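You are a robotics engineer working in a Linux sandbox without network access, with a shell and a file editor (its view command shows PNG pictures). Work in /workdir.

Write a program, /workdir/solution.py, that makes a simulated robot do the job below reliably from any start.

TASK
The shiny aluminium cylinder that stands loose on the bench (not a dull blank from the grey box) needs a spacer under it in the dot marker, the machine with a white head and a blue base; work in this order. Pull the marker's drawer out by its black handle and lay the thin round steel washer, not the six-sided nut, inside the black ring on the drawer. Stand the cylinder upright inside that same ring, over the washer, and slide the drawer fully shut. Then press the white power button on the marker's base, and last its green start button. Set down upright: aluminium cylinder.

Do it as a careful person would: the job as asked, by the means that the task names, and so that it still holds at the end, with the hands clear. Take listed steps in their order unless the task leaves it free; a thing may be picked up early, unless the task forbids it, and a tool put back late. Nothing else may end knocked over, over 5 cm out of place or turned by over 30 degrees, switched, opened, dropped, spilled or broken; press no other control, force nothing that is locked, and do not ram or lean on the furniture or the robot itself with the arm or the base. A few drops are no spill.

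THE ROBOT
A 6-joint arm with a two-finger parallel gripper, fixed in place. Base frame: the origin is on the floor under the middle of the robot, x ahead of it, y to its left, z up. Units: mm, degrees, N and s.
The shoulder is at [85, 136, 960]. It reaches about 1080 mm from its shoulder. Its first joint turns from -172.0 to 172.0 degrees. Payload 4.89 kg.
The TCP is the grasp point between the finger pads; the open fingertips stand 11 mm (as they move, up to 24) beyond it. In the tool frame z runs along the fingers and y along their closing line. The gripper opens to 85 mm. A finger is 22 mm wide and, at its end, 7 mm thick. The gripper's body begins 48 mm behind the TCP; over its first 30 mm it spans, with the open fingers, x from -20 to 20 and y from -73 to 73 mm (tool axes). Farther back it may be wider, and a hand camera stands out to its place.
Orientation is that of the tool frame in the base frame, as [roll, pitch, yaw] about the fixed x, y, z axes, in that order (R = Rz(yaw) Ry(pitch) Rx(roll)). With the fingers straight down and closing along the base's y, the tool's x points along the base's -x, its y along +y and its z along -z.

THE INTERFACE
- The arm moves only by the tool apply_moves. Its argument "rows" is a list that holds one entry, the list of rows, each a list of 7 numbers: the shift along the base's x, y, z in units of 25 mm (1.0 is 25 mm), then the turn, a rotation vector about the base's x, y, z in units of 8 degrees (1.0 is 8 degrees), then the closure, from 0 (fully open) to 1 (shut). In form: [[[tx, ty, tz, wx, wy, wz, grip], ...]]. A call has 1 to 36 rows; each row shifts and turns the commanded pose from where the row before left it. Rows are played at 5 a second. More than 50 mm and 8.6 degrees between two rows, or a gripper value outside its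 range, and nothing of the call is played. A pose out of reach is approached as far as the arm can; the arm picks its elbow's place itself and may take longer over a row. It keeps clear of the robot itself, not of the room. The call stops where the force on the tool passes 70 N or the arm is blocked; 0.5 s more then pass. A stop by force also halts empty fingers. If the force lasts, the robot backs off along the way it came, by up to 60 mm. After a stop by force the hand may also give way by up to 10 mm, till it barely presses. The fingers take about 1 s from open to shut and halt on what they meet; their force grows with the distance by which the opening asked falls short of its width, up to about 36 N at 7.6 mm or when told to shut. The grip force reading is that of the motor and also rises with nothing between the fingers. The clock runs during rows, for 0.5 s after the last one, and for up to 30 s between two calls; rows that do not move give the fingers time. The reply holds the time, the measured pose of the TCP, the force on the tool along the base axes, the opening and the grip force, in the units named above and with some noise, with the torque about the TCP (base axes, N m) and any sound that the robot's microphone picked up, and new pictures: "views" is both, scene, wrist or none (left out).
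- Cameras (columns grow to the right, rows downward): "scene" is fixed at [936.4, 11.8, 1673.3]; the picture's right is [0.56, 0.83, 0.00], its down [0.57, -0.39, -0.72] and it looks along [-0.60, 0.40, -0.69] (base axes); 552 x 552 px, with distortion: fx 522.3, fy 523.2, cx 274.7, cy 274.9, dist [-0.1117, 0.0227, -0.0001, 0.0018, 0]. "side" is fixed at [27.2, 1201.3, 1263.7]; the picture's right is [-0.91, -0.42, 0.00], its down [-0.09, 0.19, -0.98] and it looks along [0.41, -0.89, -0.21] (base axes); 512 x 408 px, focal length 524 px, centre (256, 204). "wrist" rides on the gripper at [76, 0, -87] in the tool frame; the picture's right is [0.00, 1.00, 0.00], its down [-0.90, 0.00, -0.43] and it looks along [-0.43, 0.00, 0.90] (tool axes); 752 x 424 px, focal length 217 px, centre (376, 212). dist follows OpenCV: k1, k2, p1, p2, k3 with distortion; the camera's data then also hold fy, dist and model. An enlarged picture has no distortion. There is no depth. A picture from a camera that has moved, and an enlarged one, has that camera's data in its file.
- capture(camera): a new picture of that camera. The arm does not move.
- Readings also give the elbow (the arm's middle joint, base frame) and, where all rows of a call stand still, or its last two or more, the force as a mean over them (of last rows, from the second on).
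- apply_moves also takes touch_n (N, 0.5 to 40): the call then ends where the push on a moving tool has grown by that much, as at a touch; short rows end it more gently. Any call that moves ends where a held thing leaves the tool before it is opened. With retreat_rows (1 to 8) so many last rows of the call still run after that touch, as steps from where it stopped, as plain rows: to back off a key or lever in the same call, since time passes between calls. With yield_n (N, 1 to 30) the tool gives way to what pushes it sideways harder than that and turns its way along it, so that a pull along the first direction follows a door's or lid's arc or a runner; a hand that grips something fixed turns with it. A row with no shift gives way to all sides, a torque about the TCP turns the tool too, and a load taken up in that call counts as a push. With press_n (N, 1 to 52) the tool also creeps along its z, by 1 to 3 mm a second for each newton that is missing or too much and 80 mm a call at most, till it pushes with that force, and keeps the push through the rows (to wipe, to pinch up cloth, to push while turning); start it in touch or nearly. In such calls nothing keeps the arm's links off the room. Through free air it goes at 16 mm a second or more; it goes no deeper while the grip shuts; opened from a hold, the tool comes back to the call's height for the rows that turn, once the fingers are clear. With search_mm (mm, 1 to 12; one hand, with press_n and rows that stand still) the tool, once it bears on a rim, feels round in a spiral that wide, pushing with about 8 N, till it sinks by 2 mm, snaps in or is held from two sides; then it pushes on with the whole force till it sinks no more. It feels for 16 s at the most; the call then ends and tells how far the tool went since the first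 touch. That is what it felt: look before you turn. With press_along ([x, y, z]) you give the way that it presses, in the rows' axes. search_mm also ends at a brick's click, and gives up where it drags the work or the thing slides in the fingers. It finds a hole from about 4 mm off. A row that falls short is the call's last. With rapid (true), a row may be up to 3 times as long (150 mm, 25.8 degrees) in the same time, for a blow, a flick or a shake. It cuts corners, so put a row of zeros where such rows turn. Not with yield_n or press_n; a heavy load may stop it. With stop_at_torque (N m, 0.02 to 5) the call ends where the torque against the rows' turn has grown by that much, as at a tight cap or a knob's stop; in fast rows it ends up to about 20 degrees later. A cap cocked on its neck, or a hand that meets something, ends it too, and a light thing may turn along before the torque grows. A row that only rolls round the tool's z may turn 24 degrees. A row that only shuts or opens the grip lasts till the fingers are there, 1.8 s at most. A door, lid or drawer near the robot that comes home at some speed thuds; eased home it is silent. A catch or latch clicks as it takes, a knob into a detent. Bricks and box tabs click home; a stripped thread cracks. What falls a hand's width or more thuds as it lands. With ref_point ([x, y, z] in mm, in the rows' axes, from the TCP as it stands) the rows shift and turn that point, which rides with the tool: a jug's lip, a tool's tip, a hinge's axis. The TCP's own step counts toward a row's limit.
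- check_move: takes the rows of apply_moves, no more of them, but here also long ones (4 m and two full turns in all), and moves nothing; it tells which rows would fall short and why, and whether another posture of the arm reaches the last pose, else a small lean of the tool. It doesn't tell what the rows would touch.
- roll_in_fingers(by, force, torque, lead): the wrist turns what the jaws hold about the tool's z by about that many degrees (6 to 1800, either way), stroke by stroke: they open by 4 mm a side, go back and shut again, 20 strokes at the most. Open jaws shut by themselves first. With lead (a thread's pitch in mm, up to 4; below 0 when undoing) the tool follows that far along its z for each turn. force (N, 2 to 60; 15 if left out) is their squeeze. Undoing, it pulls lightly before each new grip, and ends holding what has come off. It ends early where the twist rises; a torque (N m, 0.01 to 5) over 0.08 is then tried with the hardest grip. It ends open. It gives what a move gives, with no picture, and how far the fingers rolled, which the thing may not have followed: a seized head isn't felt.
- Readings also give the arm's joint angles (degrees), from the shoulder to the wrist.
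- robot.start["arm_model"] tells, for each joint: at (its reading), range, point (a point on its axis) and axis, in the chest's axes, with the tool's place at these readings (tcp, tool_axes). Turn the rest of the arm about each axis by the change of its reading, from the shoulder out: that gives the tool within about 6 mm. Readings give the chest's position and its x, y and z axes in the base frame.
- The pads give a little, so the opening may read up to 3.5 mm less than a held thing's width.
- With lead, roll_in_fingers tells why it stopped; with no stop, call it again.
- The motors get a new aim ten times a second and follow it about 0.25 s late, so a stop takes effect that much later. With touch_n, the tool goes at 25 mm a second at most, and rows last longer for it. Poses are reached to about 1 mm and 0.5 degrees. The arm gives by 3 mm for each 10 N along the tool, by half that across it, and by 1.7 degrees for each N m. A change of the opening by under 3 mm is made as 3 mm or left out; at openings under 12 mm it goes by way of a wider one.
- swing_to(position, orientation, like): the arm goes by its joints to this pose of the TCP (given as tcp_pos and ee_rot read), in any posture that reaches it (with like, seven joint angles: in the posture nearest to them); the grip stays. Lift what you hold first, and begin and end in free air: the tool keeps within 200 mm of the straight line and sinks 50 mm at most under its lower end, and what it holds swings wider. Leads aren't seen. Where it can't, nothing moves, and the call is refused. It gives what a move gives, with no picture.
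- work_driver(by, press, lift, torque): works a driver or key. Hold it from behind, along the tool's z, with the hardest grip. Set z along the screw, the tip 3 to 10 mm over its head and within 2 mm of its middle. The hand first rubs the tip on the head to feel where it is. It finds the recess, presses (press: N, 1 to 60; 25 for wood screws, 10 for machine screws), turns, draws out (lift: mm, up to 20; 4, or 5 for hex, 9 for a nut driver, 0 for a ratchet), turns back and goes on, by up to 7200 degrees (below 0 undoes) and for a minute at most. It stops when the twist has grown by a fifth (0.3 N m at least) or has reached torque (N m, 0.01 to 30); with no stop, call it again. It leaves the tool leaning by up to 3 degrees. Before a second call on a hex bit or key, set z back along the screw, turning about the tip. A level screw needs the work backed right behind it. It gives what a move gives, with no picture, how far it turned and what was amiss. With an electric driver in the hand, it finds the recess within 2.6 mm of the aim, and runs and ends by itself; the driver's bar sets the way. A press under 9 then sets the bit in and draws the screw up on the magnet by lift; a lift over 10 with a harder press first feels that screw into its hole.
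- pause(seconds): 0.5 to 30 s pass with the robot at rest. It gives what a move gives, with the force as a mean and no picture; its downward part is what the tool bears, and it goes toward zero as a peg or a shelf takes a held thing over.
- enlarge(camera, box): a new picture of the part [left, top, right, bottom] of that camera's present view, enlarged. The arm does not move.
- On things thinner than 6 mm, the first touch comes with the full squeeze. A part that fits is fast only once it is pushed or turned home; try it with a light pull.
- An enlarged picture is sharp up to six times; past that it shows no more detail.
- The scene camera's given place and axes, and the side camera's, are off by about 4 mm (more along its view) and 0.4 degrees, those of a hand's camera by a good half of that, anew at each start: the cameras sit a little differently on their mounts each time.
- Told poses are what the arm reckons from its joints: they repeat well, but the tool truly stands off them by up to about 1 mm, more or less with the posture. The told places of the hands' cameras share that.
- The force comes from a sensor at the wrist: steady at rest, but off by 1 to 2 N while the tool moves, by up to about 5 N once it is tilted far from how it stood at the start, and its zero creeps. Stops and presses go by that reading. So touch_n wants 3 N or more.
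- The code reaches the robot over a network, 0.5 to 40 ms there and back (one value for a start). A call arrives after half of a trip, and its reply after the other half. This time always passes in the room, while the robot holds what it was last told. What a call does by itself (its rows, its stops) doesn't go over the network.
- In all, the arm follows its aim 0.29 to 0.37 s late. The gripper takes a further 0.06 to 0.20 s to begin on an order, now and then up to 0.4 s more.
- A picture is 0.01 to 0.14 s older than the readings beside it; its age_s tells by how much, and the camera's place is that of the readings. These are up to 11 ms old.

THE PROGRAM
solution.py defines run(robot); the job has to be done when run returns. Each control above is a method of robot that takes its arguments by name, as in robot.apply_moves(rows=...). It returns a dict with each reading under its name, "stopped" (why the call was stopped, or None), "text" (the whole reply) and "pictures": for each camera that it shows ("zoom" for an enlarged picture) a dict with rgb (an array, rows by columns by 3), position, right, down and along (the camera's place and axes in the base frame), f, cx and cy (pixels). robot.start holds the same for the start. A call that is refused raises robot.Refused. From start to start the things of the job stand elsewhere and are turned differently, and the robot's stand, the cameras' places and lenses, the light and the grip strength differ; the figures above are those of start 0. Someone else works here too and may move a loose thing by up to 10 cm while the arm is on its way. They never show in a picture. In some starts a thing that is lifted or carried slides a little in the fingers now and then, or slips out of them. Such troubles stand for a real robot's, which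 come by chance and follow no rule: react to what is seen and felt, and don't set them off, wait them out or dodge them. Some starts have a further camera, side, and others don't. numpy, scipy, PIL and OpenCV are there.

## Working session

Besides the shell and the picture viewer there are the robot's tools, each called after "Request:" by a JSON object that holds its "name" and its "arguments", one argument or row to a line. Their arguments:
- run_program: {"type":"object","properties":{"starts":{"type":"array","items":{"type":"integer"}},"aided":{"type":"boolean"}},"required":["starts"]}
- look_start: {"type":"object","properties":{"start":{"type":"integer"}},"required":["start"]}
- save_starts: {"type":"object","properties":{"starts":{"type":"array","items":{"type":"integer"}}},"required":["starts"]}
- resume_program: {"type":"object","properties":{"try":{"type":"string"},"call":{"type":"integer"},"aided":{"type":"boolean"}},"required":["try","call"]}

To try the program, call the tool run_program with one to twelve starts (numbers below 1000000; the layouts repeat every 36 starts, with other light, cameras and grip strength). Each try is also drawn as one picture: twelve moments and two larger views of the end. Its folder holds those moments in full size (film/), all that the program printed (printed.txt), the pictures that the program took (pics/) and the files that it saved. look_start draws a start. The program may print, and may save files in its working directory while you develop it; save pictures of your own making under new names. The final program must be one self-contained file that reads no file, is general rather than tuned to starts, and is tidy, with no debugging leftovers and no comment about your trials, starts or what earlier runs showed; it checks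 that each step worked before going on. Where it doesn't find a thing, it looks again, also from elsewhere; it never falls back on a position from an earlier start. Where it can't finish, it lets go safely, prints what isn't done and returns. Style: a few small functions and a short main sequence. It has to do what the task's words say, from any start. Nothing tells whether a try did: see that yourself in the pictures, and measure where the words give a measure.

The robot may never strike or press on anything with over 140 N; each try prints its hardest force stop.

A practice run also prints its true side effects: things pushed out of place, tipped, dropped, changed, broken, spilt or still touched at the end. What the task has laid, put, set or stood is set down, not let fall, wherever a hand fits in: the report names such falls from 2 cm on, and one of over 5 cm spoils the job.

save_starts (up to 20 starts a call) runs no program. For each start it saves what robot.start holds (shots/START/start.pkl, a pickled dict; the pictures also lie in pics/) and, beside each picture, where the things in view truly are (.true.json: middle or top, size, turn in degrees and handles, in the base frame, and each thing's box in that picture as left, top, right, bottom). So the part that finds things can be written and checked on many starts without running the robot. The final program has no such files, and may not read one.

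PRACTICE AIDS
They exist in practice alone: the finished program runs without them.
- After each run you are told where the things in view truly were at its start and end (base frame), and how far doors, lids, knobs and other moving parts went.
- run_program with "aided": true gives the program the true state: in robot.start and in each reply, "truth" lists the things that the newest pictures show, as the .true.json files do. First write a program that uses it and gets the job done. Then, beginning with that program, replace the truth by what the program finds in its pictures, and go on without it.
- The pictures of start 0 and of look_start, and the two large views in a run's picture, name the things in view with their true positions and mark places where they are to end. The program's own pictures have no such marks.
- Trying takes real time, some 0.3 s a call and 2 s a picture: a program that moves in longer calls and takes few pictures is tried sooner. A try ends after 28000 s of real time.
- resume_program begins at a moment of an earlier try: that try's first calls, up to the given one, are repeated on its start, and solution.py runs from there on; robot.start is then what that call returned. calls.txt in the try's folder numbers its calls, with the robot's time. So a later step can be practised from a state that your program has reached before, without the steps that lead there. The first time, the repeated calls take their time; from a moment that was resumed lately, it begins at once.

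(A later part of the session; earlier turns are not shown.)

```bash
cd /workdir && ls runs && cut -c1-200 runs/005_start0/log.txt | grep -v '^TRUE' | head -250
```

```text
002_start0
003_start0
004_start1
004_start12
004_start14
004_start15
004_start18
004_start19
004_start3
004_start6
004_start8
004_start9
005_start0
005_start14
005_start18
005_start6
   = marker_in (array([600.5, 624.8, 947.1]), np.float64(44.5719576097787))
1 find_marker t3 [-229.9    0.8  249.7] h0 l0 F [0.3, 0.2, 0.7] op 85.3  
      TRUE marker drawer [-46.2   2.3  -8.1] tilt None 0.0 rel [ 183.7    1.5 -257.8]
      TRUE washer [-227.  -219.7  -46.1] tilt 0  rel [   2.9 -220.5 -295.8]
      TRUE turned aluminium part [-257.3  248.2  -13.1] tilt 0  rel [ -27.4  247.4 -262.8]
      TRUE nut [-176.8 -218.6  -43.1] tilt 0  rel [  53.1 -219.4 -292.8]
2 find_marker>look capture
   = marker_in (array([ 3.1,  1.7, -2.4]), np.float64(0.3663702054168346))
3 calibrate t4 [-229.6   -0.1  249.9] h0 l0 F [-0.7, 1.2, 0.3] op 85.3  
4 calibrate>look capture
   = best_circle [-124.3  110.    -5. ]
   = best_circle [-124.1 -110.8   -5. ]
5 calibrate t8 [-180.1 -100.1  125.2] h-90 l0 F [-0.5, -0.3, 0.5] op 85.3  
6 calibrate>look capture
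   = best_circle [-125.1 -109.4   -5. ]
7 calibrate t14 [-178.5  100.1  125.3] h90 l0 F [0.3, 0.2, 0.7] op 85.3  
8 calibrate>look capture
   = best_circle [-123.5  110.6   -5. ]
9 calibrate t17 [-150.     0.2  125.6] h0 l0 F [-0.4, -0.2, 1.1] op 85.3  
10 calibrate>look capture
   = best_circle [-124.4  110.6   -5. ]
   = best_circle [-124.4 -110.7   -5. ]
11 calibrate t19 [-150.    -0.7   55. ] h0 l0 F [0.0, 0.3, 0.8] op 29.5  
12 calibrate t24 [-149.5   -0.8   22.4] h0 l0 F [-0.1, 0.9, 0.9] op 29.5  stopped in row 19: touch
13 slide_drawer>look_at_handle>travel t25 [-150.8   -1.5   79.8] h0 l0 F [-0.5, -0.3, 0.6] op 29.5  
14 slide_drawer>look_at_handle>travel t28 [-199.5    0.3   79.7] h90 l0 F [1.3, 0.9, 0.0] op 29.5  
15 slide_drawer>look_at_handle>travel t29 [-200.3    0.1   71.1] h90 l0 F [-0.4, 0.8, 0.2] op 29.5  
16 slide_drawer>look_at_handle>look capture
   = drawer_travel -0.25
17 slide_drawer t31 [-199.5    0.5   42.9] h90 l0 F [-0.1, 0.6, 0.3] op 29.5  
18 slide_drawer t33 [-200.2   -0.3    7.8] h90 l0 F [-0.3, 0.2, 1.1] op 29.5  
19 slide_drawer>set_opening t34 [-199.5   -0.3    7.9] h90 l0 F [1.5, 2.0, 1.0] op 10.1  
      TRUE marker drawer [-51.1   0.3  -5.1] tilt None 0.5 rel [148.4   0.6 -13. ]
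20 slide_drawer t42 [-353.3   -0.3    8.1] h90 l0 F [-1.0, 2.8, 1.0] op 10.1  
      TRUE marker drawer [-203.8    0.1   -5.1] tilt None 154.3 rel [149.4   0.4 -13.2]
21 slide_drawer t44 [-359.    -0.2    8.1] h90 l0 F [-0.5, 2.7, 0.5] op 10.1  stopped in row 8: touch
      TRUE marker drawer [-209.5    0.1   -5.1] tilt None 160.0 rel [149.5   0.3 -13.2]
22 slide_drawer>let_go>set_opening t45 [-359.1   -0.4    7.9] h90 l0 F [-0.8, -0.1, 0.7] op 30.2  
23 slide_drawer>let_go t47 [-359.2   -0.2   68.2] h90 l0 F [-0.3, 0.9, -0.1] op 30.2  
24 slide_drawer>look_at_handle>travel t48 [-359.3   -0.3   80.1] h90 l0 F [-0.4, 0.6, 0.6] op 30.2  
25 slide_drawer>look_at_handle>travel t49 [-359.3   -0.3   80. ] h90 l0 F [-0.4, 0.9, 0.5] op 30.2  
26 slide_drawer>look_at_handle>travel t50 [-359.    -0.1   71.1] h90 l0 F [0.2, 0.4, 0.5] op 30.2  
27 slide_drawer>look_at_handle>look capture
   = drawer_travel 159.7277767373908
28 lay_washer>pick_up>locate>travel t51 [-358.5   -0.2   79.9] h90 l0 F [-0.5, -0.1, 1.0] op 85.3  
29 lay_washer>pick_up>locate>travel t54 [-231.1 -169.9  169.1] h0 l0 F [-0.9, 0.1, 0.7] op 85.3  
30 lay_washer>pick_up>locate>look capture
   = candidates [array([-231.9, -221.7,  -41.5]), array([-180. , -220.1,  -41.5])]
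31 lay_washer>pick_up>locate>reaches check every row is in reach
32 lay_washer>pick_up>locate>travel t56 [-271.7 -222.    90.4] h0 l0 F [0.0, 0.3, 0.1] op 85.3  
33 lay_washer>pick_up>locate>look capture
   = best_circle [-231.1 -221.2  -41.5]
   = confirm [-231.1 -221.2  -41.5]
34 lay_washer>pick_up>choose_grasp>reaches check every row is in reach
   = choose_grasp (0, 0)
35 lay_washer>pick_up t58 [-271.3 -221.9   59.7] h0 l0 F [-0.5, 0.0, 1.2] op 36.0  
36 lay_washer>pick_up t60 [-231.3 -221.    49.1] h0 l0 F [0.2, 0.2, 0.6] op 36.0  
37 lay_washer>pick_up>look capture
   = best_circle [-231.2 -221.   -41.5]
38 lay_washer>pick_up t61 [-231.4 -220.8   49.4] h0 l0 F [0.3, 0.2, 0.6] op 36.0  
39 lay_washer>pick_up>feel_down t64 [-231.1 -220.7  -15. ] h0 l0 F [-0.1, 0.6, 1.0] op 36.0  
40 lay_washer>pick_up>feel_down t66 [-231.  -221.   -21.3] h0 l0 F [-0.5, 0.8, 1.6] op 36.0  stopped in row 7: touch
41 lay_washer>pick_up t67 [-231.  -220.8  -20.5] h0 l0 F [-0.7, 0.6, 1.0] op 36.0  
42 lay_washer>pick_up>set_opening t69 [-230.9 -221.1  -18. ] h0 l0 F [0.7, 0.5, 2.2] op 0.0  stopped in row 3: the held thing left the tool; the commanded pose is now the measured one
      TRUE washer [-231.1 -215.6  -43.1] tilt 0  rel [ -0.3   5.5 -25.1]
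43 lay_washer>pick_up>let_go>set_opening t71 [-230.9 -221.1  -18. ] h0 l0 F [-0.2, 0.8, 0.5] op 36.0  
      TRUE washer [-231.1 -212.8  -43.1] tilt 0  rel [ -0.3   8.3 -25.1]
44 lay_washer>pick_up>let_go t72 [-230.7 -221.3   41.9] h0 l0 F [-0.3, -0.7, -0.1] op 36.0  
45 lay_washer>pick_up>locate>travel t74 [-230.4 -221.5   79.7] h0 l0 F [0.4, 0.5, 0.9] op 85.3  
46 lay_washer>pick_up>locate>travel t76 [-230.6 -169.9  170. ] h0 l0 F [0.0, 0.4, 0.1] op 85.3  
47 lay_washer>pick_up>locate>look capture
   = candidates [array([-231.2, -214.2,  -41.5]), array([-180.5, -220.1,  -41.5])]
48 lay_washer>pick_up>locate>reaches check every row is in reach
49 lay_washer>pick_up>locate>travel t77 [-271.6 -214.7   90. ] h0 l0 F [-0.4, 0.6, 0.9] op 85.3  
50 lay_washer>pick_up>locate>look capture
   = best_circle [-230.6 -213.6  -41.5]
   = confirm [-230.6 -213.6  -41.5]
51 lay_washer>pick_up>choose_grasp>reaches check every row is in reach
   = choose_grasp (0, 0)
52 lay_washer>pick_up t79 [-271.2 -214.7   60.1] h0 l0 F [-0.6, 0.3, 0.6] op 36.4  
53 lay_washer>pick_up t80 [-230.6 -212.6   50. ] h0 l0 F [-0.3, 0.8, 0.4] op 36.4  
54 lay_washer>pick_up>look capture
   = best_circle [-231.  -213.9  -41.5]
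55 lay_washer>pick_up t82 [-231.4 -214.5   50.2] h0 l0 F [-0.6, 0.9, 0.3] op 36.4  
56 lay_washer>pick_up>feel_down t85 [-230.9 -214.3  -15.8] h0 l0 F [0.5, 0.0, 1.2] op 36.4  
57 lay_washer>pick_up>feel_down t87 [-230.9 -214.2  -21.4] h0 l0 F [-1.0, 0.3, 1.5] op 36.4  stopped in row 6: touch
58 lay_washer>pick_up t88 [-230.9 -214.2  -20.6] h0 l0 F [-0.9, 0.3, 0.3] op 36.4  
59 lay_washer>pick_up>set_opening t90 [-231.1 -213.8  -18.1] h0 l0 F [0.0, 0.7, 1.8] op 0.0  stopped in row 3: the held thing left the tool; the commanded pose is now the measured one
      TRUE washer [-231.8 -223.4  -43.1] tilt 0  rel [ -0.8  -9.5 -25. ]
60 lay_washer>pick_up>let_go>set_opening t92 [-231.1 -213.8  -18. ] h0 l0 F [-0.6, 0.5, 0.4] op 36.0  
      TRUE washer [-231.1 -226.9  -43.1] tilt 0  rel [ -0.1 -13.1 -25.1]
61 lay_washer>pick_up>let_go t93 [-231.1 -213.9   41.7] h0 l0 F [-1.0, -0.3, 1.0] op 36.0  
62 lay_washer>pick_up>locate>travel t95 [-231.1 -213.8   79.9] h0 l0 F [0.0, 0.2, 0.1] op 85.3  
63 lay_washer>pick_up>locate>travel t97 [-230.1 -169.3  170.1] h0 l0 F [-0.4, -0.1, 0.1] op 85.3  
64 lay_washer>pick_up>locate>look capture
   = candidates [array([-231.3, -227.6,  -41.5]), array([-178.3, -219.9,  -41.5])]
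65 lay_washer>pick_up>locate>reaches check every row is in reach
66 lay_washer>pick_up>locate>travel t98 [-271.6 -228.5   90.1] h0 l0 F [-0.2, 0.3, 1.2] op 85.3  
67 lay_washer>pick_up>locate>look capture
   = best_circle [-230.5 -227.2  -41.5]
   = confirm [-230.5 -227.2  -41.5]
68 lay_washer>pick_up>choose_grasp>reaches check every row is in reach
   = choose_grasp (0, 0)
69 lay_washer>pick_up t100 [-271.4 -228.6   59.5] h0 l0 F [-0.8, 0.2, 0.9] op 35.6  
70 lay_washer>pick_up t102 [-230.4 -226.    50.1] h0 l0 F [-0.5, -0.2, 0.5] op 35.6  
71 lay_washer>pick_up>look capture
   = best_circle [-230.6 -227.1  -41.5]
72 lay_washer>pick_up t103 [-230.9 -228.1   50.2] h0 l0 F [-0.4, 0.8, 0.4] op 35.6  
73 lay_washer>pick_up>feel_down t106 [-230.8 -228.1  -15.6] h0 l0 F [-0.5, 0.7, 0.2] op 35.6  
74 lay_washer>pick_up>feel_down t108 [-230.7 -227.8  -21.6] h0 l0 F [-0.2, -0.1, 0.9] op 35.6  stopped in row 6: touch
75 lay_washer>pick_up t109 [-230.7 -227.8  -20.3] h0 l0 F [-1.0, 1.0, 0.6] op 35.6  
76 lay_washer>pick_up>set_opening t111 [-230.6 -227.8  -20.1] h0 l0 F [-0.7, 0.9, 1.0] op 23.8  
77 lay_washer>carry_to_ring t112 [-230.9 -227.8    1.6] h0 l0 F [-0.8, -0.2, 0.4] op 23.8  
      TRUE washer [-231.1 -226.9  -21.1] tilt 0  rel [ -0.2   0.9 -22.7]
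78 lay_washer>carry_to_ring t115 [-206.6  -91.8    1.2] h0 l0 F [0.3, 0.8, 0.6] op 23.8  
      TRUE washer [-206.6  -90.4  -21.1] tilt 1  rel [ -0.    1.4 -22.3]
79 lay_washer>carry_to_ring t116 [-206.9  -91.9   48.3] h0 l0 F [-0.3, 0.1, 0.7] op 23.8  
      TRUE washer [-207.3  -91.1   25.9] tilt 0  rel [ -0.4   0.8 -22.4]
80 lay_washer>carry_to_ring t118 [-160.3    0.7   47.4] h0 l0 F [-1.0, -0.3, 1.1] op 23.8  
      TRUE washer [-160.7    0.9   24.9] tilt 0  rel [ -0.4   0.1 -22.5]
81 lay_washer t119 [-160.1   -0.3   47.2] h0 l0 F [-0.4, -0.1, 1.2] op 23.8  
      TRUE washer [-160.     0.2   24.9] tilt 0  rel [  0.1   0.4 -22.3]
82 lay_washer>feel_down t121 [-160.3   -0.3   29.7] h0 l0 F [-0.7, 0.8, 0.6] op 23.8  
      TRUE washer [-160.7    0.9    6.9] tilt 0  rel [ -0.4   1.1 -22.8]
83 lay_washer>feel_down t123 [-160.4   -0.5   24. ] h0 l0 F [-0.5, 0.3, 1.7] op 23.8  stopped in row 7: touch
      TRUE washer [-160.     0.2    0.9] tilt 0  rel [  0.4   0.6 -23.1]
84 lay_washer>let_go>set_opening t124 [-160.4   -0.4   24. ] h0 l0 F [0.0, 0.1, 0.9] op 33.8  
      TRUE washer [-160.7   -0.6    0.9] tilt 0  rel [ -0.3  -0.1 -23.1]
85 lay_washer>let_go t126 [-160.    -0.6   83.9] h0 l0 F [-0.2, 0.2, 0.1] op 34.6  
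86 lay_washer>inspect_ring>travel t128 [-159.9    0.3   95.2] h0 l0 F [-0.2, 0.1, 1.0] op 85.3  
87 lay_washer>inspect_ring>look capture
88 lay_washer>inspect_ring>zoom enlarge
   = best_circle [-158.9   -0.3   12. ]
   = inspect_ring [-158.9    0.     0. ]
   = best_circle [-159.2   -0.8    2.5]
89 stand_cylinder>pick_up>locate>travel t130 [-229.7  170.3  169.7] h0 l0 F [-0.7, -0.3, 1.3] op 85.3  
90 stand_cylinder>pick_up>locate>look capture
   = candidates [array([-259.3,  246.3,   24. ]), array([-189.3,   34.1,   68. ]), array([-196.4,   43.5,   68. ])]
91 stand_cylinder>pick_up>locate>reaches check every row is in reach
92 stand_cylinder>pick_up>locate>travel t132 [-299.5  246.    99.1] h0 l0 F [-0.5, -1.0, 1.5] op 85.3  
93 stand_cylinder>pick_up>locate>look capture
   = best_circle [-259.3  246.7   24. ]
   = confirm [-259.3  246.7   24. ]
94 stand_cylinder>pick_up>choose_grasp>reaches check every row is in reach
   = choose_grasp (0, 0)
95 stand_cylinder>pick_up t133 [-299.5  246.1   83.9] h0 l0 F [0.2, -0.2, 0.9] op 85.3  
96 stand_cylinder>pick_up t134 [-258.8  246.6   59.1] h0 l0 F [-1.1, 0.0, 1.2] op 85.3  
97 stand_cylinder>pick_up>look capture
   = best_circle [-259.2  246.6   24. ]
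98 stand_cylinder>pick_up t135 [-259.9  246.5   59.3] h0 l0 F [-0.2, -0.2, 1.3] op 85.3  
99 stand_cylinder>pick_up t138 [-259.8  246.3    5.1] h0 l0 F [0.0, 0.5, 1.2] op 85.3  
100 stand_cylinder>pick_up>set_opening t140 [-259.9  246.4    5.3] h0 l0 F [0.0, 0.9, 1.5] op 64.8  
101 stand_cylinder>held_top>look capture
   NOTE held (np.float32(0.8403271), array([-254. ,  246.6,   21.3])) [-259.9  246.4    5.3]
102 stand_cylinder>carry_to_ring t142 [-259.5  246.5   26.9] h0 l0 F [0.1, -0.1, -4.3] op 64.8  
      TRUE turned aluminium part [-258.6  246.8   11.9] tilt 1  rel [  0.9   0.4 -15. ]
103 stand_cylinder>carry_to_ring t144 [-227.5  112.1   27.3] h0 l0 F [-0.8, 1.1, -5.5] op 64.8  
      TRUE turned aluminium part [-225.9  112.5   11.9] tilt 1  rel [  1.6   0.4 -15.4]
104 stand_cylinder>carry_to_ring t146 [-227.2  113.1   73.9] h0 l0 F [-0.6, -0.2, -5.7] op 64.8  
      TRUE turned aluminium part [-226.6  113.2   58.9] tilt 1  rel [  0.6   0.1 -15. ]
105 stand_cylinder>carry_to_ring t148 [-159.2   -0.5   73. ] h0 l0 F [-0.6, 0.3, -5.4] op 64.8  
      TRUE turned aluminium part [-158.6    0.2   57.9] tilt 1  rel [  0.6   0.6 -15.1]
106 stand_cylinder>held_top>look capture
   NOTE held (np.float32(0.87496877), array([-154.1,   -0.1,   90. ])) [-159.2   -0.5   73. ]
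107 stand_cylinder t149 [-159.3   -0.3   73. ] h0 l0 F [-0.7, 0.1, -5.3] op 64.8  
108 stand_cylinder>feel_down t151 [-158.8   -0.2   57.3] h0 l0 F [-0.2, 0.5, -5.4] op 64.8  
      TRUE turned aluminium part [-157.9    0.9   41.9] tilt 1  rel [  0.9   1.1 -15.4]
109 stand_cylinder>feel_down t153 [-158.4   -0.2   51.5] h0 l0 F [0.2, 0.3, -4.3] op 64.8  stopped in row 8: touch
      TRUE turned aluminium part [-157.9    0.9   35.9] tilt 0  rel [  0.5   1.1 -15.6]
110 stand_cylinder>let_go>set_opening t155 [-158.4   -0.2   51.4] h0 l0 F [0.2, 0.5, 0.7] op 85.3  
      TRUE turned aluminium part [-157.2    0.2   36.9] tilt 0  rel [  1.2   0.4 -14.5]
111 stand_cylinder>let_go t156 [-158.8   -0.1  109.7] h0 l0 F [-0.7, 1.1, 0.5] op 85.3  
112 stand_cylinder>travel t157 [-158.9   -0.1  125.5] h0 l0 F [-0.4, 0.2, 0.3] op 85.3  
113 stand_cylinder>look capture
   = best_circle [-157.7   -0.3   70.5]
   NOTE seated [-157.7   -0.3   70.5] [-158.9    0.    70.5]
114 slide_drawer>look_at_handle>travel t161 [-360.5    0.8   80.4] h90 l0 F [-0.5, -0.3, 0.6] op 30.2  
115 slide_drawer>look_at_handle>travel t162 [-360.3   -0.2   70.4] h90 l0 F [-0.1, -0.5, 0.8] op 30.2  
116 slide_drawer>look_at_handle>look capture
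   = drawer_travel 159.75
117 slide_drawer t163 [-359.5    0.2   43.1] h90 l0 F [-0.9, 0.9, 0.9] op 30.2  
118 slide_drawer t166 [-359.7   -0.2    8.2] h90 l0 F [-0.2, 0.5, 0.5] op 30.2  
119 slide_drawer>set_opening t167 [-359.1   -0.2    8.3] h90 l0 F [-0.2, 0.6, 0.8] op 10.1  
120 slide_drawer t174 [-211.    -0.1    8.4] h90 l0 F [0.8, -3.4, 0.7] op 10.1  
      TRUE marker drawer [-62.4   0.3  -5.1] tilt None 11.9 rel [148.6   0.4 -13.5]
      TRUE washer [-12.2  -0.4   0.9] tilt 0  rel [198.8  -0.2  -7.5]
      TRUE turned aluminium part [-9.4  1.1 36.9] tilt 0  rel [201.6   1.2  28.5]
121 slide_drawer t177 [-199.     0.1    8.2] h90 l0 F [-0.5, -0.8, 0.8] op 10.1 click stopped in row 12: touch
      TRUE marker drawer [-49.7   0.3  -5.1] tilt None -0.0 rel [149.3   0.2 -13.3]
      TRUE washer [-0.9 -0.4  0.9] tilt 0  rel [198.1  -0.5  -7.3]
      TRUE turned aluminium part [ 2.6  0.4 36.9] tilt 0  rel [201.7   0.3  28.7]
122 slide_drawer>let_go>set_opening t179 [-199.1    0.2    8.2] h90 l0 F [-0.7, 0.3, 0.7] op 30.2  
123 slide_drawer>let_go t180 [-199.     0.1   67.7] h90 l0 F [0.0, 0.5, 1.0] op 30.2  
124 slide_drawer>look_at_handle>travel t181 [-198.9   -0.2   80.1] h90 l0 F [-1.6, 0.8, 0.6] op 30.2  
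125 slide_drawer>look_at_handle>travel t182 [-198.9   -0.2   80. ] h90 l0 F [-1.2, 0.5, 0.1] op 30.2  
126 slide_drawer>look_at_handle>travel t184 [-199.     0.2   70.8] h90 l0 F [-0.9, 0.2, 1.5] op 30.2  
127 slide_drawer>look_at_handle>look capture
   = drawer_travel -0.21946844516273245
128 switch_on>press>travel t185 [-199.   -0.   80.] h90 l0 F [-0.5, 0.6, 0.5] op 0.0  
129 switch_on>press>travel t188 [-229.9  110.4  110.4] h0 l0 F [0.4, 0.8, 0.3] op 0.0  
130 switch_on>press>travel t190 [-125.7  109.7   79.8] h0 l0 F [-0.5, 0.0, 0.7] op 0.0  
131 switch_on>press>travel t191 [-124.8  109.9   44. ] h0 l0 F [0.1, -0.6, 0.4] op 0.0  
132 switch_on>press t193 [-124.9  110.    22.5] h0 l0 F [-0.1, 0.8, 0.6] op 0.0  
133 switch_on>press t196 [-124.6  110.1   41.4] h0 l0 F [0.0, -0.3, -0.5] op 0.0 click 
   = press True
134 switch_on>travel t198 [-124.6  110.3   80. ] h0 l0 F [-0.7, 0.5, 0.0] op 61.2  
135 switch_on>travel t199 [-124.9  110.2   85. ] h0 l0 F [-0.4, 0.8, 0.5] op 85.3  
136 switch_on>look capture
   = lamp_is_lit True
137 start_marking><genexpr>>press>travel t200 [-230.4  110.2  109.9] h0 l0 F [-0.5, 0.2, 0.7] op 0.0  
138 start_marking><genexpr>>press>travel t202 [-229.6 -110.4  109.9] h0 l0 F [0.0, 0.3, 0.7] op 0.0  
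139 start_marking><genexpr>>press>travel t204 [-125.6 -109.4   79. ] h0 l0 F [-0.6, 0.3, 0.5] op 0.0  
140 start_marking><genexpr>>press>travel t205 [-124.5 -110.4   44.1] h0 l0 F [-0.2, 0.0, 0.4] op 0.0  
141 start_marking><genexpr>>press t207 [-124.4 -109.8   22.3] h0 l0 F [-0.2, 0.4, 0.6] op 0.0  
142 start_marking><genexpr>>press t210 [-125.5 -110.5   41.1] h0 l0 F [0.4, 0.1, -0.3] op 0.0 click 
      TRUE turned aluminium part [ 2.6  0.4 35.9] tilt 0  rel [128.1 110.9  -5.2]
   = press True
143 travel t211 [-125.7 -110.6   79.9] h0 l0 F [-0.4, 0.7, 0.5] op 0.0  
144 travel t213 [-229.6 -110.5  199.6] h0 l0 F [-0.1, 0.1, 0.0] op 0.0  
      TRUE turned aluminium part [ 2.6  0.4 36.9] tilt 0  rel [ 232.3  110.8 -162.7]
145 travel t215 [-280.1    0.   200.4] h0 l0 F [0.3, 0.0, 0.1] op 0.0  
cpu 2.7176616840000003 mount [ 0.3 -0.3  1.8  0.   0.1  0. ]
```

```bash
cd /workdir && cut -c1-200 runs/005_start18/log.txt | sed -n '45,260p'
```

```text
29 lay_washer>pick_up>locate>travel t53 [-230.3 -169.2  169.6] h0 l0 F [-0.3, -0.4, -0.4] op 85.1  
30 lay_washer>pick_up>locate>look capture
   = candidates [array([-235.4, -161.4,  -41.5]), array([ -45. , -220.4,  -41.5]), array([ -72.8, -134.5,  -16.5])]
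31 lay_washer>pick_up>locate>reaches check every row is in reach
32 lay_washer>pick_up>locate>travel t55 [-275.2 -160.6   90.1] h0 l0 F [-0.3, -0.9, 0.3] op 85.1  
33 lay_washer>pick_up>locate>look capture
   = best_circle [-234.3 -160.8  -41.5]
   = confirm [-234.3 -160.8  -41.5]
34 lay_washer>pick_up>choose_grasp>reaches check every row is in reach
   = choose_grasp (0, 0)
35 lay_washer>pick_up t57 [-274.9 -160.8   59.8] h0 l0 F [-0.1, -0.2, 0.5] op 35.5  
36 lay_washer>pick_up t58 [-234.4 -161.2   50. ] h0 l0 F [-0.4, -1.2, -0.1] op 35.5  
37 lay_washer>pick_up>look capture
   = best_circle [-234.3 -160.8  -41.5]
38 lay_washer>pick_up t59 [-234.3 -160.4   50.1] h0 l0 F [0.1, -0.4, -0.8] op 35.5  
39 lay_washer>pick_up>feel_down t63 [-234.1 -160.4  -15. ] h0 l0 F [-0.3, -0.6, 0.2] op 35.5  
40 lay_washer>pick_up>feel_down t65 [-234.1 -160.6  -21.1] h0 l0 F [-0.3, 0.2, 0.4] op 35.5  stopped in row 7: touch
41 lay_washer>pick_up t66 [-234.4 -160.7  -20.6] h0 l0 F [-0.7, -0.2, -0.6] op 35.5  
42 lay_washer>pick_up>set_opening t68 [-234.4 -160.7  -20.1] h0 l0 F [0.3, 0.0, 0.8] op 24.1  
      TRUE washer [-235.6 -162.1  -43. ] tilt 0  rel [ -1.1  -1.4 -22.9]
43 lay_washer>carry_to_ring t69 [-234.4 -160.6    1.8] h0 l0 F [-0.3, -0.2, -0.9] op 24.1  
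      TRUE washer [-235.6 -162.1  -21. ] tilt 0  rel [ -1.2  -1.5 -22.7]
44 lay_washer>carry_to_ring t70 [-207.3  -91.8    1.4] h0 l0 F [0.3, -1.1, -0.6] op 24.1  
      TRUE washer [-207.8  -93.6  -21. ] tilt 0  rel [ -0.4  -1.8 -22.4]
45 lay_washer>carry_to_ring t72 [-207.1  -92.    47.6] h0 l0 F [0.1, -0.6, -0.8] op 24.1  
      TRUE washer [-207.8  -93.6   25. ] tilt 1  rel [ -0.6  -1.6 -22.6]
46 lay_washer>carry_to_ring t74 [-159.6   -0.    47.8] h0 l0 F [-0.2, -0.7, 0.4] op 24.1  
      TRUE washer [-160.1   -1.1   25. ] tilt 0  rel [ -0.5  -1.1 -22.7]
47 lay_washer t75 [-159.6   -0.2   47.8] h0 l0 F [-0.3, -0.8, 0.4] op 24.1  
48 lay_washer>feel_down t76 [-159.6   -0.5   29.8] h0 l0 F [0.0, -0.2, 0.3] op 24.1  
      TRUE washer [-160.1   -1.1    7. ] tilt 0  rel [ -0.5  -0.6 -22.7]
49 lay_washer>feel_down t78 [-159.7   -0.4   24.1] h0 l0 F [-0.7, -0.1, 0.8] op 24.1  stopped in row 7: touch
      TRUE washer [-160.8   -1.8    1. ] tilt 0  rel [ -1.1  -1.4 -23.1]
50 lay_washer>let_go>set_opening t80 [-159.7   -0.4   24.1] h0 l0 F [-0.2, -0.2, -0.1] op 34.4  
51 lay_washer>let_go t81 [-159.5   -0.5   84.3] h0 l0 F [-0.8, 0.3, -0.4] op 34.4  
52 lay_washer>inspect_ring>travel t83 [-160.7   -0.3   94.5] h0 l0 F [-0.1, -0.1, -0.4] op 85.1  
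53 lay_washer>inspect_ring>look capture
54 lay_washer>inspect_ring>zoom enlarge
   = best_circle [-158.7    0.1   12. ]
   = inspect_ring [-158.7    0.     0. ]
   = best_circle [-158.9   -0.7    2.5]
55 stand_cylinder>pick_up>locate>travel t85 [-229.5  170.4  170.3] h0 l0 F [-0.2, -0.3, -0.2] op 85.1  
56 stand_cylinder>pick_up>locate>look capture
   = candidates [array([-27.9, 244.5,  24. ]), array([-195.6,   43. ,   68. ]), array([-188.8,   34.5,   68. ])]
57 stand_cylinder>pick_up>locate>reaches check would fall short: row 5 (row 5: joint 3 
58 stand_cylinder>pick_up>locate>reaches check every row is in reach
59 stand_cylinder>pick_up>locate>travel t87 [-235.6   42.2  142.8] h0 l0 F [-0.6, 0.0, -0.6] op 85.1  
60 stand_cylinder>pick_up>locate>look capture
   = best_circle None
   = confirm None
61 stand_cylinder>pick_up>locate>reaches check every row is in reach
62 stand_cylinder>pick_up>locate>travel t88 [-229.    35.9  143. ] h0 l0 F [-0.4, 0.1, -0.6] op 85.1  
63 stand_cylinder>pick_up>locate>look capture
   = best_circle [-200.9   10.9   68. ]
   = confirm [-200.9   10.9   68. ]
64 stand_cylinder>pick_up>choose_grasp>reaches check every row is in reach
   = choose_grasp (0, 0)
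65 stand_cylinder>pick_up t89 [-228.9   35.   128.3] h0 l0 F [0.2, -0.1, 0.5] op 85.1  
66 stand_cylinder>pick_up t90 [-201.2   10.8  102.6] h0 l0 F [-0.3, -0.2, -0.1] op 85.1  
67 stand_cylinder>pick_up>look capture
   = best_circle [-196.6    3.9   68. ]
68 stand_cylinder>pick_up t91 [-196.4    4.2  103. ] h0 l0 F [-0.5, 0.4, 0.0] op 85.1  
69 stand_cylinder>pick_up t94 [-196.2    4.3   49. ] h0 l0 F [0.4, -0.4, 0.6] op 85.1  
70 stand_cylinder>pick_up>set_opening t96 [-196.2    4.3   49. ] h0 l0 F [0.6, -0.3, 0.5] op 0.0  
71 stand_cylinder>pick_up>let_go>set_opening t99 [-196.2    4.3   49.1] h0 l0 F [0.5, -0.4, 0.5] op 85.1  
72 stand_cylinder>pick_up>let_go t100 [-196.1    4.4  109.3] h0 l0 F [-0.9, -0.5, -0.3] op 85.1  
73 stand_cylinder>pick_up>locate>travel t102 [-230.4  170.2  169.5] h0 l0 F [-0.5, -1.1, -0.6] op 85.1  
74 stand_cylinder>pick_up>locate>look capture
   = candidates [array([-27.7, 243.5,  24. ]), array([-189.2,   33.9,   68. ]), array([-196. ,   42.3,   68. ])]
75 stand_cylinder>pick_up>locate>reaches check would fall short: row 5 (row 5: joint 3 
76 stand_cylinder>pick_up>locate>reaches check every row is in reach
77 stand_cylinder>pick_up>locate>travel t104 [-229.3   33.5  143.3] h0 l0 F [-0.6, 0.2, -0.1] op 85.1  
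78 stand_cylinder>pick_up>locate>look capture
   = best_circle [-200.7    9.8   68. ]
   = confirm [-200.7    9.8   68. ]
79 stand_cylinder>pick_up>choose_grasp>reaches check every row is in reach
   = choose_grasp (0, 0)
80 stand_cylinder>pick_up t105 [-229.3   33.5  127.5] h0 l0 F [-0.7, -0.7, 0.4] op 85.1  
81 stand_cylinder>pick_up t106 [-200.5    9.6  103.3] h0 l0 F [-0.3, -0.2, -0.1] op 85.1  
82 stand_cylinder>pick_up>look capture
   = best_circle [-196.4    3.3   68. ]
83 stand_cylinder>pick_up t107 [-196.6    3.7  103.3] h0 l0 F [-1.3, -0.4, -0.3] op 85.1  
84 stand_cylinder>pick_up t110 [-196.1    3.5   49.5] h0 l0 F [-0.8, -0.2, 0.4] op 85.1  
85 stand_cylinder>pick_up>set_opening t112 [-196.1    3.5   49.6] h0 l0 F [-0.6, -0.3, 0.3] op 0.0  
86 stand_cylinder>pick_up>let_go>set_opening t115 [-196.1    3.5   49.6] h0 l0 F [-0.8, -0.5, 0.3] op 85.1  
87 stand_cylinder>pick_up>let_go t116 [-196.1    3.5  109.8] h0 l0 F [0.1, -0.2, -0.4] op 85.1  
88 stand_cylinder>pick_up>locate>travel t118 [-230.2  169.9  169.3] h0 l0 F [0.1, -0.2, 0.1] op 85.1  
89 stand_cylinder>pick_up>locate>look capture
   = candidates [array([-27.9, 243.8,  24. ]), array([-189.3,   34. ,   68. ]), array([-195.9,   42.6,   68. ])]
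90 stand_cylinder>pick_up>locate>reaches check would fall short: row 5 (row 5: joint 3 
91 stand_cylinder>pick_up>locate>reaches check every row is in reach
92 stand_cylinder>pick_up>locate>travel t120 [-228.8   34.   142.8] h0 l0 F [-0.9, 0.1, -0.3] op 85.1  
93 stand_cylinder>pick_up>locate>look capture
   = best_circle None
   = confirm None
94 stand_cylinder>pick_up>locate>reaches check every row is in reach
95 stand_cylinder>pick_up>locate>travel t121 [-236.1   42.5  143.3] h0 l0 F [-0.1, -0.6, -0.2] op 85.1  
96 stand_cylinder>pick_up>locate>look capture
   = best_circle None
   = confirm None
97 stand_cylinder>pick_up>locate>travel t123 [-150.3  260.8  199.3] h0 l0 F [-0.4, -0.6, 0.4] op 85.1  
98 stand_cylinder>pick_up>locate>look capture
   = candidates [array([-28. , 243.6,  24. ]), array([-176.9,   52.2,   68. ]), array([-168.8,   49.7,   68. ])]
99 stand_cylinder>pick_up>locate>reaches check every row is in reach
100 stand_cylinder>pick_up>locate>travel t125 [-230.1  243.   110.3] h0 l0 F [0.1, 0.0, 0.3] op 85.1  
101 stand_cylinder>pick_up>locate>travel t127 [-71.2 243.1  99.3] h0 l0 F [0.1, -0.7, -0.2] op 85.1  
      TRUE turned aluminium part [-34.2 239.6 -10. ] tilt 0  rel [  37.    -3.5 -109.2]
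102 stand_cylinder>pick_up>locate>look capture
   = best_circle [-30.9 242.2  24. ]
   = confirm [-30.9 242.2  24. ]
103 stand_cylinder>pick_up>choose_grasp>reaches check every row is in reach
      TRUE turned aluminium part [-44.1 236.8 -10. ] tilt 0  rel [  27.1   -6.3 -109.2]
   = choose_grasp (0, 20)
104 stand_cylinder>pick_up t128 [-72.  242.9  84. ] h0 l20 F [0.8, -1.5, -0.7] op 85.1  
      TRUE turned aluminium part [-93.6 220.  -10. ] tilt 0  rel [-21.6 -22.9 -94. ]
105 stand_cylinder>pick_up t130 [-30.9 242.3  58.4] h0 l20 F [-0.1, -2.2, -1.7] op 85.1  
106 stand_cylinder>pick_up>look capture
   = best_circle None
107 stand_cylinder>pick_up>locate>travel t131 [-30.9 242.2  79.8] h0 l20 F [0.4, -1.5, -0.8] op 85.1  
108 stand_cylinder>pick_up>locate>travel t133 [-229.8  242.7  170.8] h0 l0 F [-0.1, 0.1, -0.9] op 85.1  
109 stand_cylinder>pick_up>locate>travel t134 [-230.1  169.7  169.3] h0 l0 F [-0.6, 0.7, -0.4] op 85.1  
110 stand_cylinder>pick_up>locate>look capture
   = candidates [array([-95.9, 220.9,  24. ]), array([-189.1,   33.9,   68. ]), array([-195.6,   42.6,   68. ])]
111 stand_cylinder>pick_up>locate>reaches check every row is in reach
112 stand_cylinder>pick_up>locate>travel t136 [-229.7  221.1  109.8] h0 l0 F [-0.2, -0.8, 0.3] op 85.1  
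113 stand_cylinder>pick_up>locate>travel t137 [-136.4  220.9   99.5] h0 l0 F [-0.7, -0.8, 0.3] op 85.1  
114 stand_cylinder>pick_up>locate>look capture
   = best_circle [-94.9 220.9  24. ]
   = confirm [-94.9 220.9  24. ]
115 stand_cylinder>pick_up>choose_grasp>reaches check every row is in reach
   = choose_grasp (0, 0)
116 stand_cylinder>pick_up t138 [-135.6  220.8   84.3] h0 l0 F [-0.1, 0.2, -0.4] op 85.1  
117 stand_cylinder>pick_up t139 [-95.6 220.7  58.5] h0 l0 F [-0.3, -0.2, 0.4] op 85.1  
118 stand_cylinder>pick_up>look capture
   = best_circle [-94.5 221.   24. ]
119 stand_cylinder>pick_up t140 [-94.5 221.6  58.6] h0 l0 F [-0.2, -0.1, -0.5] op 85.1  
120 stand_cylinder>pick_up t143 [-94.3 221.4   4.9] h0 l0 F [-0.2, -0.5, 1.0] op 85.1  
121 stand_cylinder>pick_up>set_opening t145 [-94.3 221.4   5. ] h0 l0 F [-0.2, -0.5, 1.2] op 64.8  
122 stand_cylinder>held_top>look capture
   NOTE held (np.float32(0.8656448), array([-89.5, 220.9,  22. ])) [-94.3 221.4   5. ]
123 stand_cylinder>carry_to_ring t147 [-94.6 221.4  26.8] h0 l0 F [-0.3, 0.6, -6.5] op 64.8  
      TRUE turned aluminium part [-93.6 220.   12. ] tilt 1  rel [  0.9  -1.3 -14.7]
124 stand_cylinder>carry_to_ring t149 [-227.1  221.1   26.5] h0 l0 F [0.3, -0.1, -6.6] op 64.8  
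      TRUE turned aluminium part [-226.6  220.4   12. ] tilt 1  rel [  0.5  -0.6 -14.5]
125 stand_cylinder>carry_to_ring t151 [-226.9  113.2   27.4] h0 l0 F [-0.7, 0.2, -6.2] op 64.8  
      TRUE turned aluminium part [-226.9  111.5   12. ] tilt 1  rel [ -0.   -1.7 -15.4]
126 stand_cylinder>carry_to_ring t152 [-228.   112.2   72.8] h0 l0 F [0.3, 0.1, -6.0] op 64.8  
      TRUE turned aluminium part [-227.6  110.8   58. ] tilt 0  rel [  0.3  -1.3 -14.8]
127 stand_cylinder>carry_to_ring t154 [-158.6   -0.5   72.8] h0 l0 F [-0.4, 0.3, -6.8] op 64.8  
      TRUE turned aluminium part [-158.7   -2.5   58. ] tilt 0  rel [ -0.1  -2.1 -14.7]
128 stand_cylinder>held_top>look capture
   NOTE held (np.float32(0.9005535), array([-153.6,   -1.1,   89.8])) [-158.6   -0.5   72.8]
129 stand_cylinder t156 [-159.5    0.4   72.9] h0 l0 F [-1.0, -0.4, -6.1] op 64.8  
      TRUE turned aluminium part [-159.4   -0.4   58. ] tilt 1  rel [  0.1  -0.8 -14.9]
130 stand_cylinder>feel_down t157 [-158.8    0.6   57.8] h0 l0 F [0.0, -0.1, -5.4] op 64.8  
      TRUE turned aluminium part [-158.7   -1.1   43. ] tilt 1  rel [  0.1  -1.7 -14.8]
131 stand_cylinder>feel_down t160 [-159.3    0.9   51.3] h0 l0 F [0.4, 0.0, -4.7] op 64.8  stopped in row 10: touch
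      TRUE turned aluminium part [-159.4   -0.4   36. ] tilt 0  rel [ -0.1  -1.3 -15.3]
132 stand_cylinder>let_go>set_opening t161 [-159.3    0.9   51.3] h0 l0 F [0.1, 0.4, 0.2] op 85.1  
      TRUE turned aluminium part [-159.4   -0.4   37. ] tilt 0  rel [ -0.1  -1.3 -14.2]
133 stand_cylinder>let_go t162 [-159.2    0.7  109.8] h0 l0 F [-0.8, -0.8, -0.5] op 85.1  
134 stand_cylinder>travel t164 [-159.1   -0.1  125.3] h0 l0 F [-1.0, -1.2, -0.4] op 85.1  
135 stand_cylinder>look capture
   = best_circle [-159.6    0.4   70.5]
   NOTE seated [-159.6    0.4   70.5] [-158.7    0.    70.5]
136 slide_drawer>look_at_handle>travel t167 [-360.6    0.2   79.4] h90 l0 F [0.2, 0.0, -0.5] op 30.0  
137 slide_drawer>look_at_handle>travel t168 [-359.4   -0.1   71.5] h90 l0 F [-0.6, -0.9, 0.2] op 30.0  
138 slide_drawer>look_at_handle>look capture
   = drawer_travel 159.5
139 slide_drawer t169 [-359.2   -0.1   43. ] h90 l0 F [-0.5, 0.2, 0.5] op 30.0  
140 slide_drawer t171 [-359.4   -0.5    8. ] h90 l0 F [-0.8, -0.2, 1.0] op 30.0  
141 slide_drawer>set_opening t173 [-359.1   -0.5    8.1] h90 l0 F [-0.3, 0.1, 0.8] op 10.0  
142 slide_drawer t180 [-208.6   -0.7    8. ] h90 l0 F [2.7, -5.8, -0.3] op 10.0  
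      TRUE marker drawer [-59.7  -1.4  -5. ] tilt None 9.5 rel [148.9  -0.8 -13. ]
      TRUE washer [-9.5 -2.3  1. ] tilt 0  rel [199.1  -1.6  -7. ]
      TRUE turned aluminium part [-9.5 -0.9 37. ] tilt 0  rel [199.1  -0.2  29. ]
143 slide_drawer t183 [-198.7   -0.7    8. ] h90 l0 F [-0.6, -1.1, -0.1] op 10.0 click stopped in row 11: touch
      TRUE marker drawer [-49.8  -1.5  -5. ] tilt None -0.0 rel [148.9  -0.8 -13. ]
      TRUE washer [ 0.4 -2.3  1. ] tilt 0  rel [199.1  -1.6  -7. ]
      TRUE turned aluminium part [ 0.4 -0.9 37. ] tilt 0  rel [199.1  -0.2  29. ]
144 slide_drawer>let_go>set_opening t185 [-198.6   -0.7    8.1] h90 l0 F [-0.4, -0.7, 0.1] op 30.3  
145 slide_drawer>let_go t186 [-198.9   -0.6   68. ] h90 l0 F [-0.4, -0.4, -0.6] op 30.3  
146 slide_drawer>look_at_handle>travel t187 [-199.    -0.6   79.6] h90 l0 F [0.0, -0.1, -0.3] op 30.3  
147 slide_drawer>look_at_handle>travel t188 [-197.8    0.2   80.3] h90 l0 F [-0.7, -0.7, -0.2] op 30.3  
148 slide_drawer>look_at_handle>travel t189 [-199.4    0.1   70.8] h90 l0 F [-0.3, -0.2, -0.5] op 30.3  
149 slide_drawer>look_at_handle>look capture
   = drawer_travel -0.29320372638412096
150 switch_on>press>travel t190 [-199.     0.1   79.8] h90 l0 F [-0.4, 0.1, 0.5] op 0.0  
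151 switch_on>press>travel t193 [-230.1  110.5  110.1] h0 l0 F [-1.0, -0.6, 0.4] op 0.0  
152 switch_on>press>travel t195 [-125.4  109.7   79.8] h0 l0 F [-0.5, -0.2, 0.5] op 0.0  
153 switch_on>press>travel t196 [-125.5  109.7   43.6] h0 l0 F [-0.3, -0.1, 0.6] op 0.0  
154 switch_on>press t198 [-124.5  110.2   22.1] h0 l0 F [-0.4, 0.3, 0.6] op 0.0  
155 switch_on>press t201 [-125.1  109.5   42.3] h0 l0 F [-0.1, 0.1, 0.0] op 0.0 click 
   = press True
156 switch_on>travel t202 [-125.   109.4   79.8] h0 l0 F [-0.2, -0.2, -0.2] op 69.6  
157 switch_on>travel t203 [-125.1  110.4   84.8] h0 l0 F [0.2, 0.1, 0.1] op 85.1  
158 switch_on>look capture
   = lamp_is_lit True
159 start_marking><genexpr>>press>travel t205 [-230.5  110.1  110.3] h0 l0 F [0.4, -0.2, -0.2] op 0.0  
160 start_marking><genexpr>>press>travel t207 [-229.2 -109.5  110.5] h0 l0 F [-1.0, 0.0, 0.1] op 0.0  
161 start_marking><genexpr>>press>travel t208 [-125.3 -110.2   79.1] h0 l0 F [-0.3, 0.6, 0.2] op 0.0  
162 start_marking><genexpr>>press>travel t209 [-124.9 -110.6   44.6] h0 l0 F [-0.4, 0.3, 0.2] op 0.0  
163 start_marking><genexpr>>press t211 [-124.9 -110.1   20.9] h0 l0 F [-0.6, -0.6, 0.3] op 0.0  
164 start_marking><genexpr>>press t214 [-125.4 -109.8   43.1] h0 l0 F [-0.3, 0.3, -0.4] op 0.0 click 
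      TRUE turned aluminium part [ 0.4 -0.9 36. ] tilt 0  rel [125.8 108.9  -7.1]
   = press True
165 travel t215 [-125.4 -109.9   79.1] h0 l0 F [-0.2, 0.5, 1.0] op 0.0  
166 travel t217 [-229.2 -109.6  200.1] h0 l0 F [0.1, 0.1, -0.6] op 0.0  
      TRUE turned aluminium part [ 0.4 -0.9 37. ] tilt 0  rel [ 229.7  108.7 -163. ]
167 travel t219 [-280.5    0.   199.8] h0 l0 F [0.2, -0.3, 0.4] op 0.0  
cpu 3.9424981199999998 mount [ 0.  -0.6 -2.1 -0.1  0.   0. ]
```

```bash
cd /workdir && for s in 6 14; do echo == $s; grep -A3 -E 'pick_up>set_opening|NOTE' runs/005_start$s/log.txt | cut -c1-190; grep -B2 'pick_up>set_opening' runs/005_start$s/log.txt | cut -c1-190; done
```

```text
== 6
42 lay_washer>pick_up>set_opening t67 [-271.3 -257.2  -20.6] h0 l0 F [0.2, 0.2, -0.1] op 23.2  
      TRUE washer [-271.7 -256.4  -44.6] tilt 0  rel [ -0.4   0.8 -24. ]
43 lay_washer>carry_to_ring t69 [-271.6 -257.     1.1] h0 l0 F [-0.4, -0.1, -0.8] op 23.2  
      TRUE washer [-271.  -255.6  -22.6] tilt 0  rel [  0.6   1.3 -23.7]
--
66 stand_cylinder>pick_up>set_opening t98 [-255.2   96.     5.4] h-75 l0 F [-1.0, -0.4, 0.3] op 64.8  
      TRUE turned aluminium part [-256.    97.9  -11.6] tilt 0  rel [ -0.8   1.9 -17. ]
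67 stand_cylinder>held_top>look capture
   NOTE held (np.float32(0.7301143), array([-254.2,   92.5,   21.4])) [-255.2   96.     5.4]
68 stand_cylinder>carry_to_ring t100 [-255.3   96.4   27.6] h-75 l0 F [0.4, 0.0, -7.6] op 64.8  
      TRUE turned aluminium part [-256.    97.9   10.4] tilt 1  rel [ -0.6   1.5 -17.2]
69 stand_cylinder>carry_to_ring t101 [-255.1   96.5   73.2] h-75 l0 F [-0.9, 0.2, -6.1] op 64.8  
--
   NOTE held (np.float32(0.88767797), array([-155.5,   -0. ,   89.3])) [-159.1   -0.6   73.3]
72 stand_cylinder t105 [-159.1   -0.5   73.3] h0 l0 F [-0.9, 1.0, -6.5] op 64.8  
73 stand_cylinder>feel_down t107 [-158.9    0.5   57.2] h0 l0 F [0.5, 1.1, -5.6] op 64.8  
      TRUE turned aluminium part [-160.     1.5   40.4] tilt 0  rel [ -1.1   1.  -16.8]
--
   NOTE seated [-160.    -0.5   70.5] [-158.9    0.    70.5]
79 slide_drawer>look_at_handle>travel t116 [-359.9   -0.4   80.9] h90 l0 F [0.1, 0.9, -0.2] op 30.1  
80 slide_drawer>look_at_handle>travel t118 [-360.1   -0.2   70.8] h90 l0 F [-1.4, 0.5, -0.1] op 30.1  
81 slide_drawer>look_at_handle>look capture
40 lay_washer>pick_up>feel_down t65 [-271.3 -256.9  -21.8] h0 l0 F [0.1, 0.4, 0.2] op 36.4  stopped in row 7: touch
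41 lay_washer>pick_up t66 [-271.3 -257.2  -20.8] h0 l0 F [0.7, 0.4, -0.3] op 36.4  
42 lay_washer>pick_up>set_opening t67 [-271.3 -257.2  -20.6] h0 l0 F [0.2, 0.2, -0.1] op 23.2  
--
64 stand_cylinder>pick_up t93 [-254.2   97.2   58.3] h-75 l0 F [0.1, 0.7, -0.6] op 85.1  
65 stand_cylinder>pick_up t96 [-255.2   96.     5. ] h-75 l0 F [0.3, -0.3, 0.1] op 85.1  
66 stand_cylinder>pick_up>set_opening t98 [-255.2   96.     5.4] h-75 l0 F [-1.0, -0.4, 0.3] op 64.8  
== 14
42 lay_washer>pick_up>set_opening t68 [-194.1 -126.5  -20.1] h0 l0 F [-0.2, 0.3, 1.0] op 23.6  
      TRUE washer [-194.4 -126.4  -43.4] tilt 0  rel [ -0.3   0.1 -23.3]
43 lay_washer>carry_to_ring t70 [-194.3 -126.3    1.3] h0 l0 F [0.2, -0.3, -0.1] op 23.6  
      TRUE washer [-194.4 -126.4  -21.4] tilt 0  rel [ -0.1  -0.1 -22.6]
--
67 stand_cylinder>pick_up>set_opening t99 [-26.3 190.5   5. ] h-60 l20 F [-0.6, 0.2, 0.0] op 64.8  
      TRUE turned aluminium part [-25.5 189.8 -10.4] tilt 0  rel [  0.8  -0.8 -15.4]
68 stand_cylinder>held_top>look capture
   NOTE held (np.float32(0.76132697), array([-23.5, 185.9,  24. ])) [-26.3 190.5   5. ]
69 stand_cylinder>carry_to_ring t101 [-26.5 191.   26. ] h-60 l20 F [0.2, 0.6, -6.1] op 64.8  
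      TRUE turned aluminium part [-26.2 190.5  10.6] tilt 1  rel [  0.2  -0.5 -15.4]
70 stand_cylinder>carry_to_ring t104 [-228.1  202.4   27.6] h-60 l20 F [0.4, 0.8, -6.2] op 64.8  
--
   NOTE held (np.float32(0.68238), array([-151. ,    0.8,   90.8])) [-158.4    1.1   72.8]
75 stand_cylinder t111 [-159.     0.1   72.8] h0 l20 F [0.2, 0.4, -5.3] op 64.8  
      TRUE turned aluminium part [-158.4    0.2   57.6] tilt 0  rel [  0.6   0.1 -15.1]
76 stand_cylinder>feel_down t113 [-158.7   -0.    57.6] h0 l20 F [-0.1, 0.2, -5.4] op 64.8  
--
   NOTE seated [-157.7   -0.9   70.5] [-158.6    0.    70.5]
82 slide_drawer>look_at_handle>travel t123 [-360.     0.5   79.3] h90 l0 F [0.0, 0.4, 0.1] op 30.4  
83 slide_drawer>look_at_handle>travel t124 [-359.7    0.2   71.5] h90 l0 F [0.2, -0.2, 0.6] op 30.4  
84 slide_drawer>look_at_handle>look capture
40 lay_washer>pick_up>feel_down t66 [-194.  -126.3  -21.6] h0 l0 F [0.0, 0.3, 0.8] op 36.0  stopped in row 6: touch
41 lay_washer>pick_up t66 [-194.2 -126.6  -20.4] h0 l0 F [-0.2, 0.0, 0.0] op 36.0  
42 lay_washer>pick_up>set_opening t68 [-194.1 -126.5  -20.1] h0 l0 F [-0.2, 0.3, 1.0] op 23.6  
--
65 stand_cylinder>pick_up t94 [-25.2 189.8  58.5] h-60 l20 F [0.0, 0.7, -0.1] op 85.2  
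66 stand_cylinder>pick_up t98 [-26.4 190.5   5.1] h-60 l20 F [-0.2, 0.2, 0.1] op 85.2  
67 stand_cylinder>pick_up>set_opening t99 [-26.3 190.5   5. ] h-60 l20 F [-0.6, 0.2, 0.0] op 64.8  
```

```bash
cd /workdir && sed -n '36,44p' runs/005_start0/calls.txt | cut -c1-200; ls runs/005_start0 | head -20; cat > solution.py <<'EOF'
import numpy as np
from scipy.spatial.transform import Rotation
def run(robot):
    log = open("log.txt", "w")
    st = [robot.start]
    op = [36.0]
    def play(rows, **k):
        st[0] = robot.apply_moves(rows=[[[float(v) for v in [*r, 1 - op[0] / 85]] for r in rows]], **k); return st[0]
    def pos(): return np.array(st[0]["tcp_pos"], float)
    def move(t, step=20, **k):
        d = np.array(t) - pos(); n = int(np.linalg.norm(d) / step + 1)
        return play([[*d / n / 25, 0, 0, 0]] * n + [[0] * 6], **k)
    def washer():
        return np.array([t for t in st[0]["truth"] if t["name"] == "washer"][0]["centre"], float)
    play([[0] * 6], views="wrist")
    for name, lift, close, press in [("a", 0.8, 0, 0), ("b", 0.8, 21, 0), ("c", 0.0, 21, 0), ("d", 0.0, 0, 0), ("e", 0, 21, 3), ("f", 0.3, 18, 0)]:
        for rep in range(5):
            w = washer(); op[0] = 36
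            move([w[0], w[1], 900 + 22.6 + 8])
            move([w[0], w[1], 900 + 22.6 - 6], step=1.5, touch_n=4)
            z0 = pos()[2]
            if lift: move(pos() + [0, 0, lift])
            z1 = pos()[2]
            op[0] = close
            r = play([[0] * 6] * 3, **(dict(press_n=press) if press else {}))
            z2, o2, f2, gf, s2 = pos()[2], r["opening"], r["force"], r["grip_force"], r["stopped"]
            move(pos() + [0, 0, 12])
            print(name, "z %.1f %.1f %.1f" % (z0, z1, z2), "op", o2, "F", f2, "gf", gf, (s2 or "")[:50], "| lifted op", st[0]["opening"], "rel", (washer() - pos()).round(1), file=log, flush=True)
            move([*pos()[:2], z2 + 0.3])
            op[0] = 36; play([[0] * 6] * 3)
            move(pos() + [0, 0, 10])
EOF
```

```text
36 59.6 s apply_moves
37 59.6 s capture
38 60.7 s apply_moves
39 64.2 s apply_moves
40 66.1 s apply_moves
41 67.2 s apply_moves
42 69.1 s apply_moves
43 71.0 s apply_moves
44 72.3 s apply_moves
002.pkl
004.pkl
006.pkl
008.pkl
010.pkl
016.pkl
027.pkl
030.pkl
033.pkl
037.pkl
047.pkl
050.pkl
054.pkl
064.pkl
067.pkl
071.pkl
087.pkl
088.pkl
090.pkl
093.pkl
```

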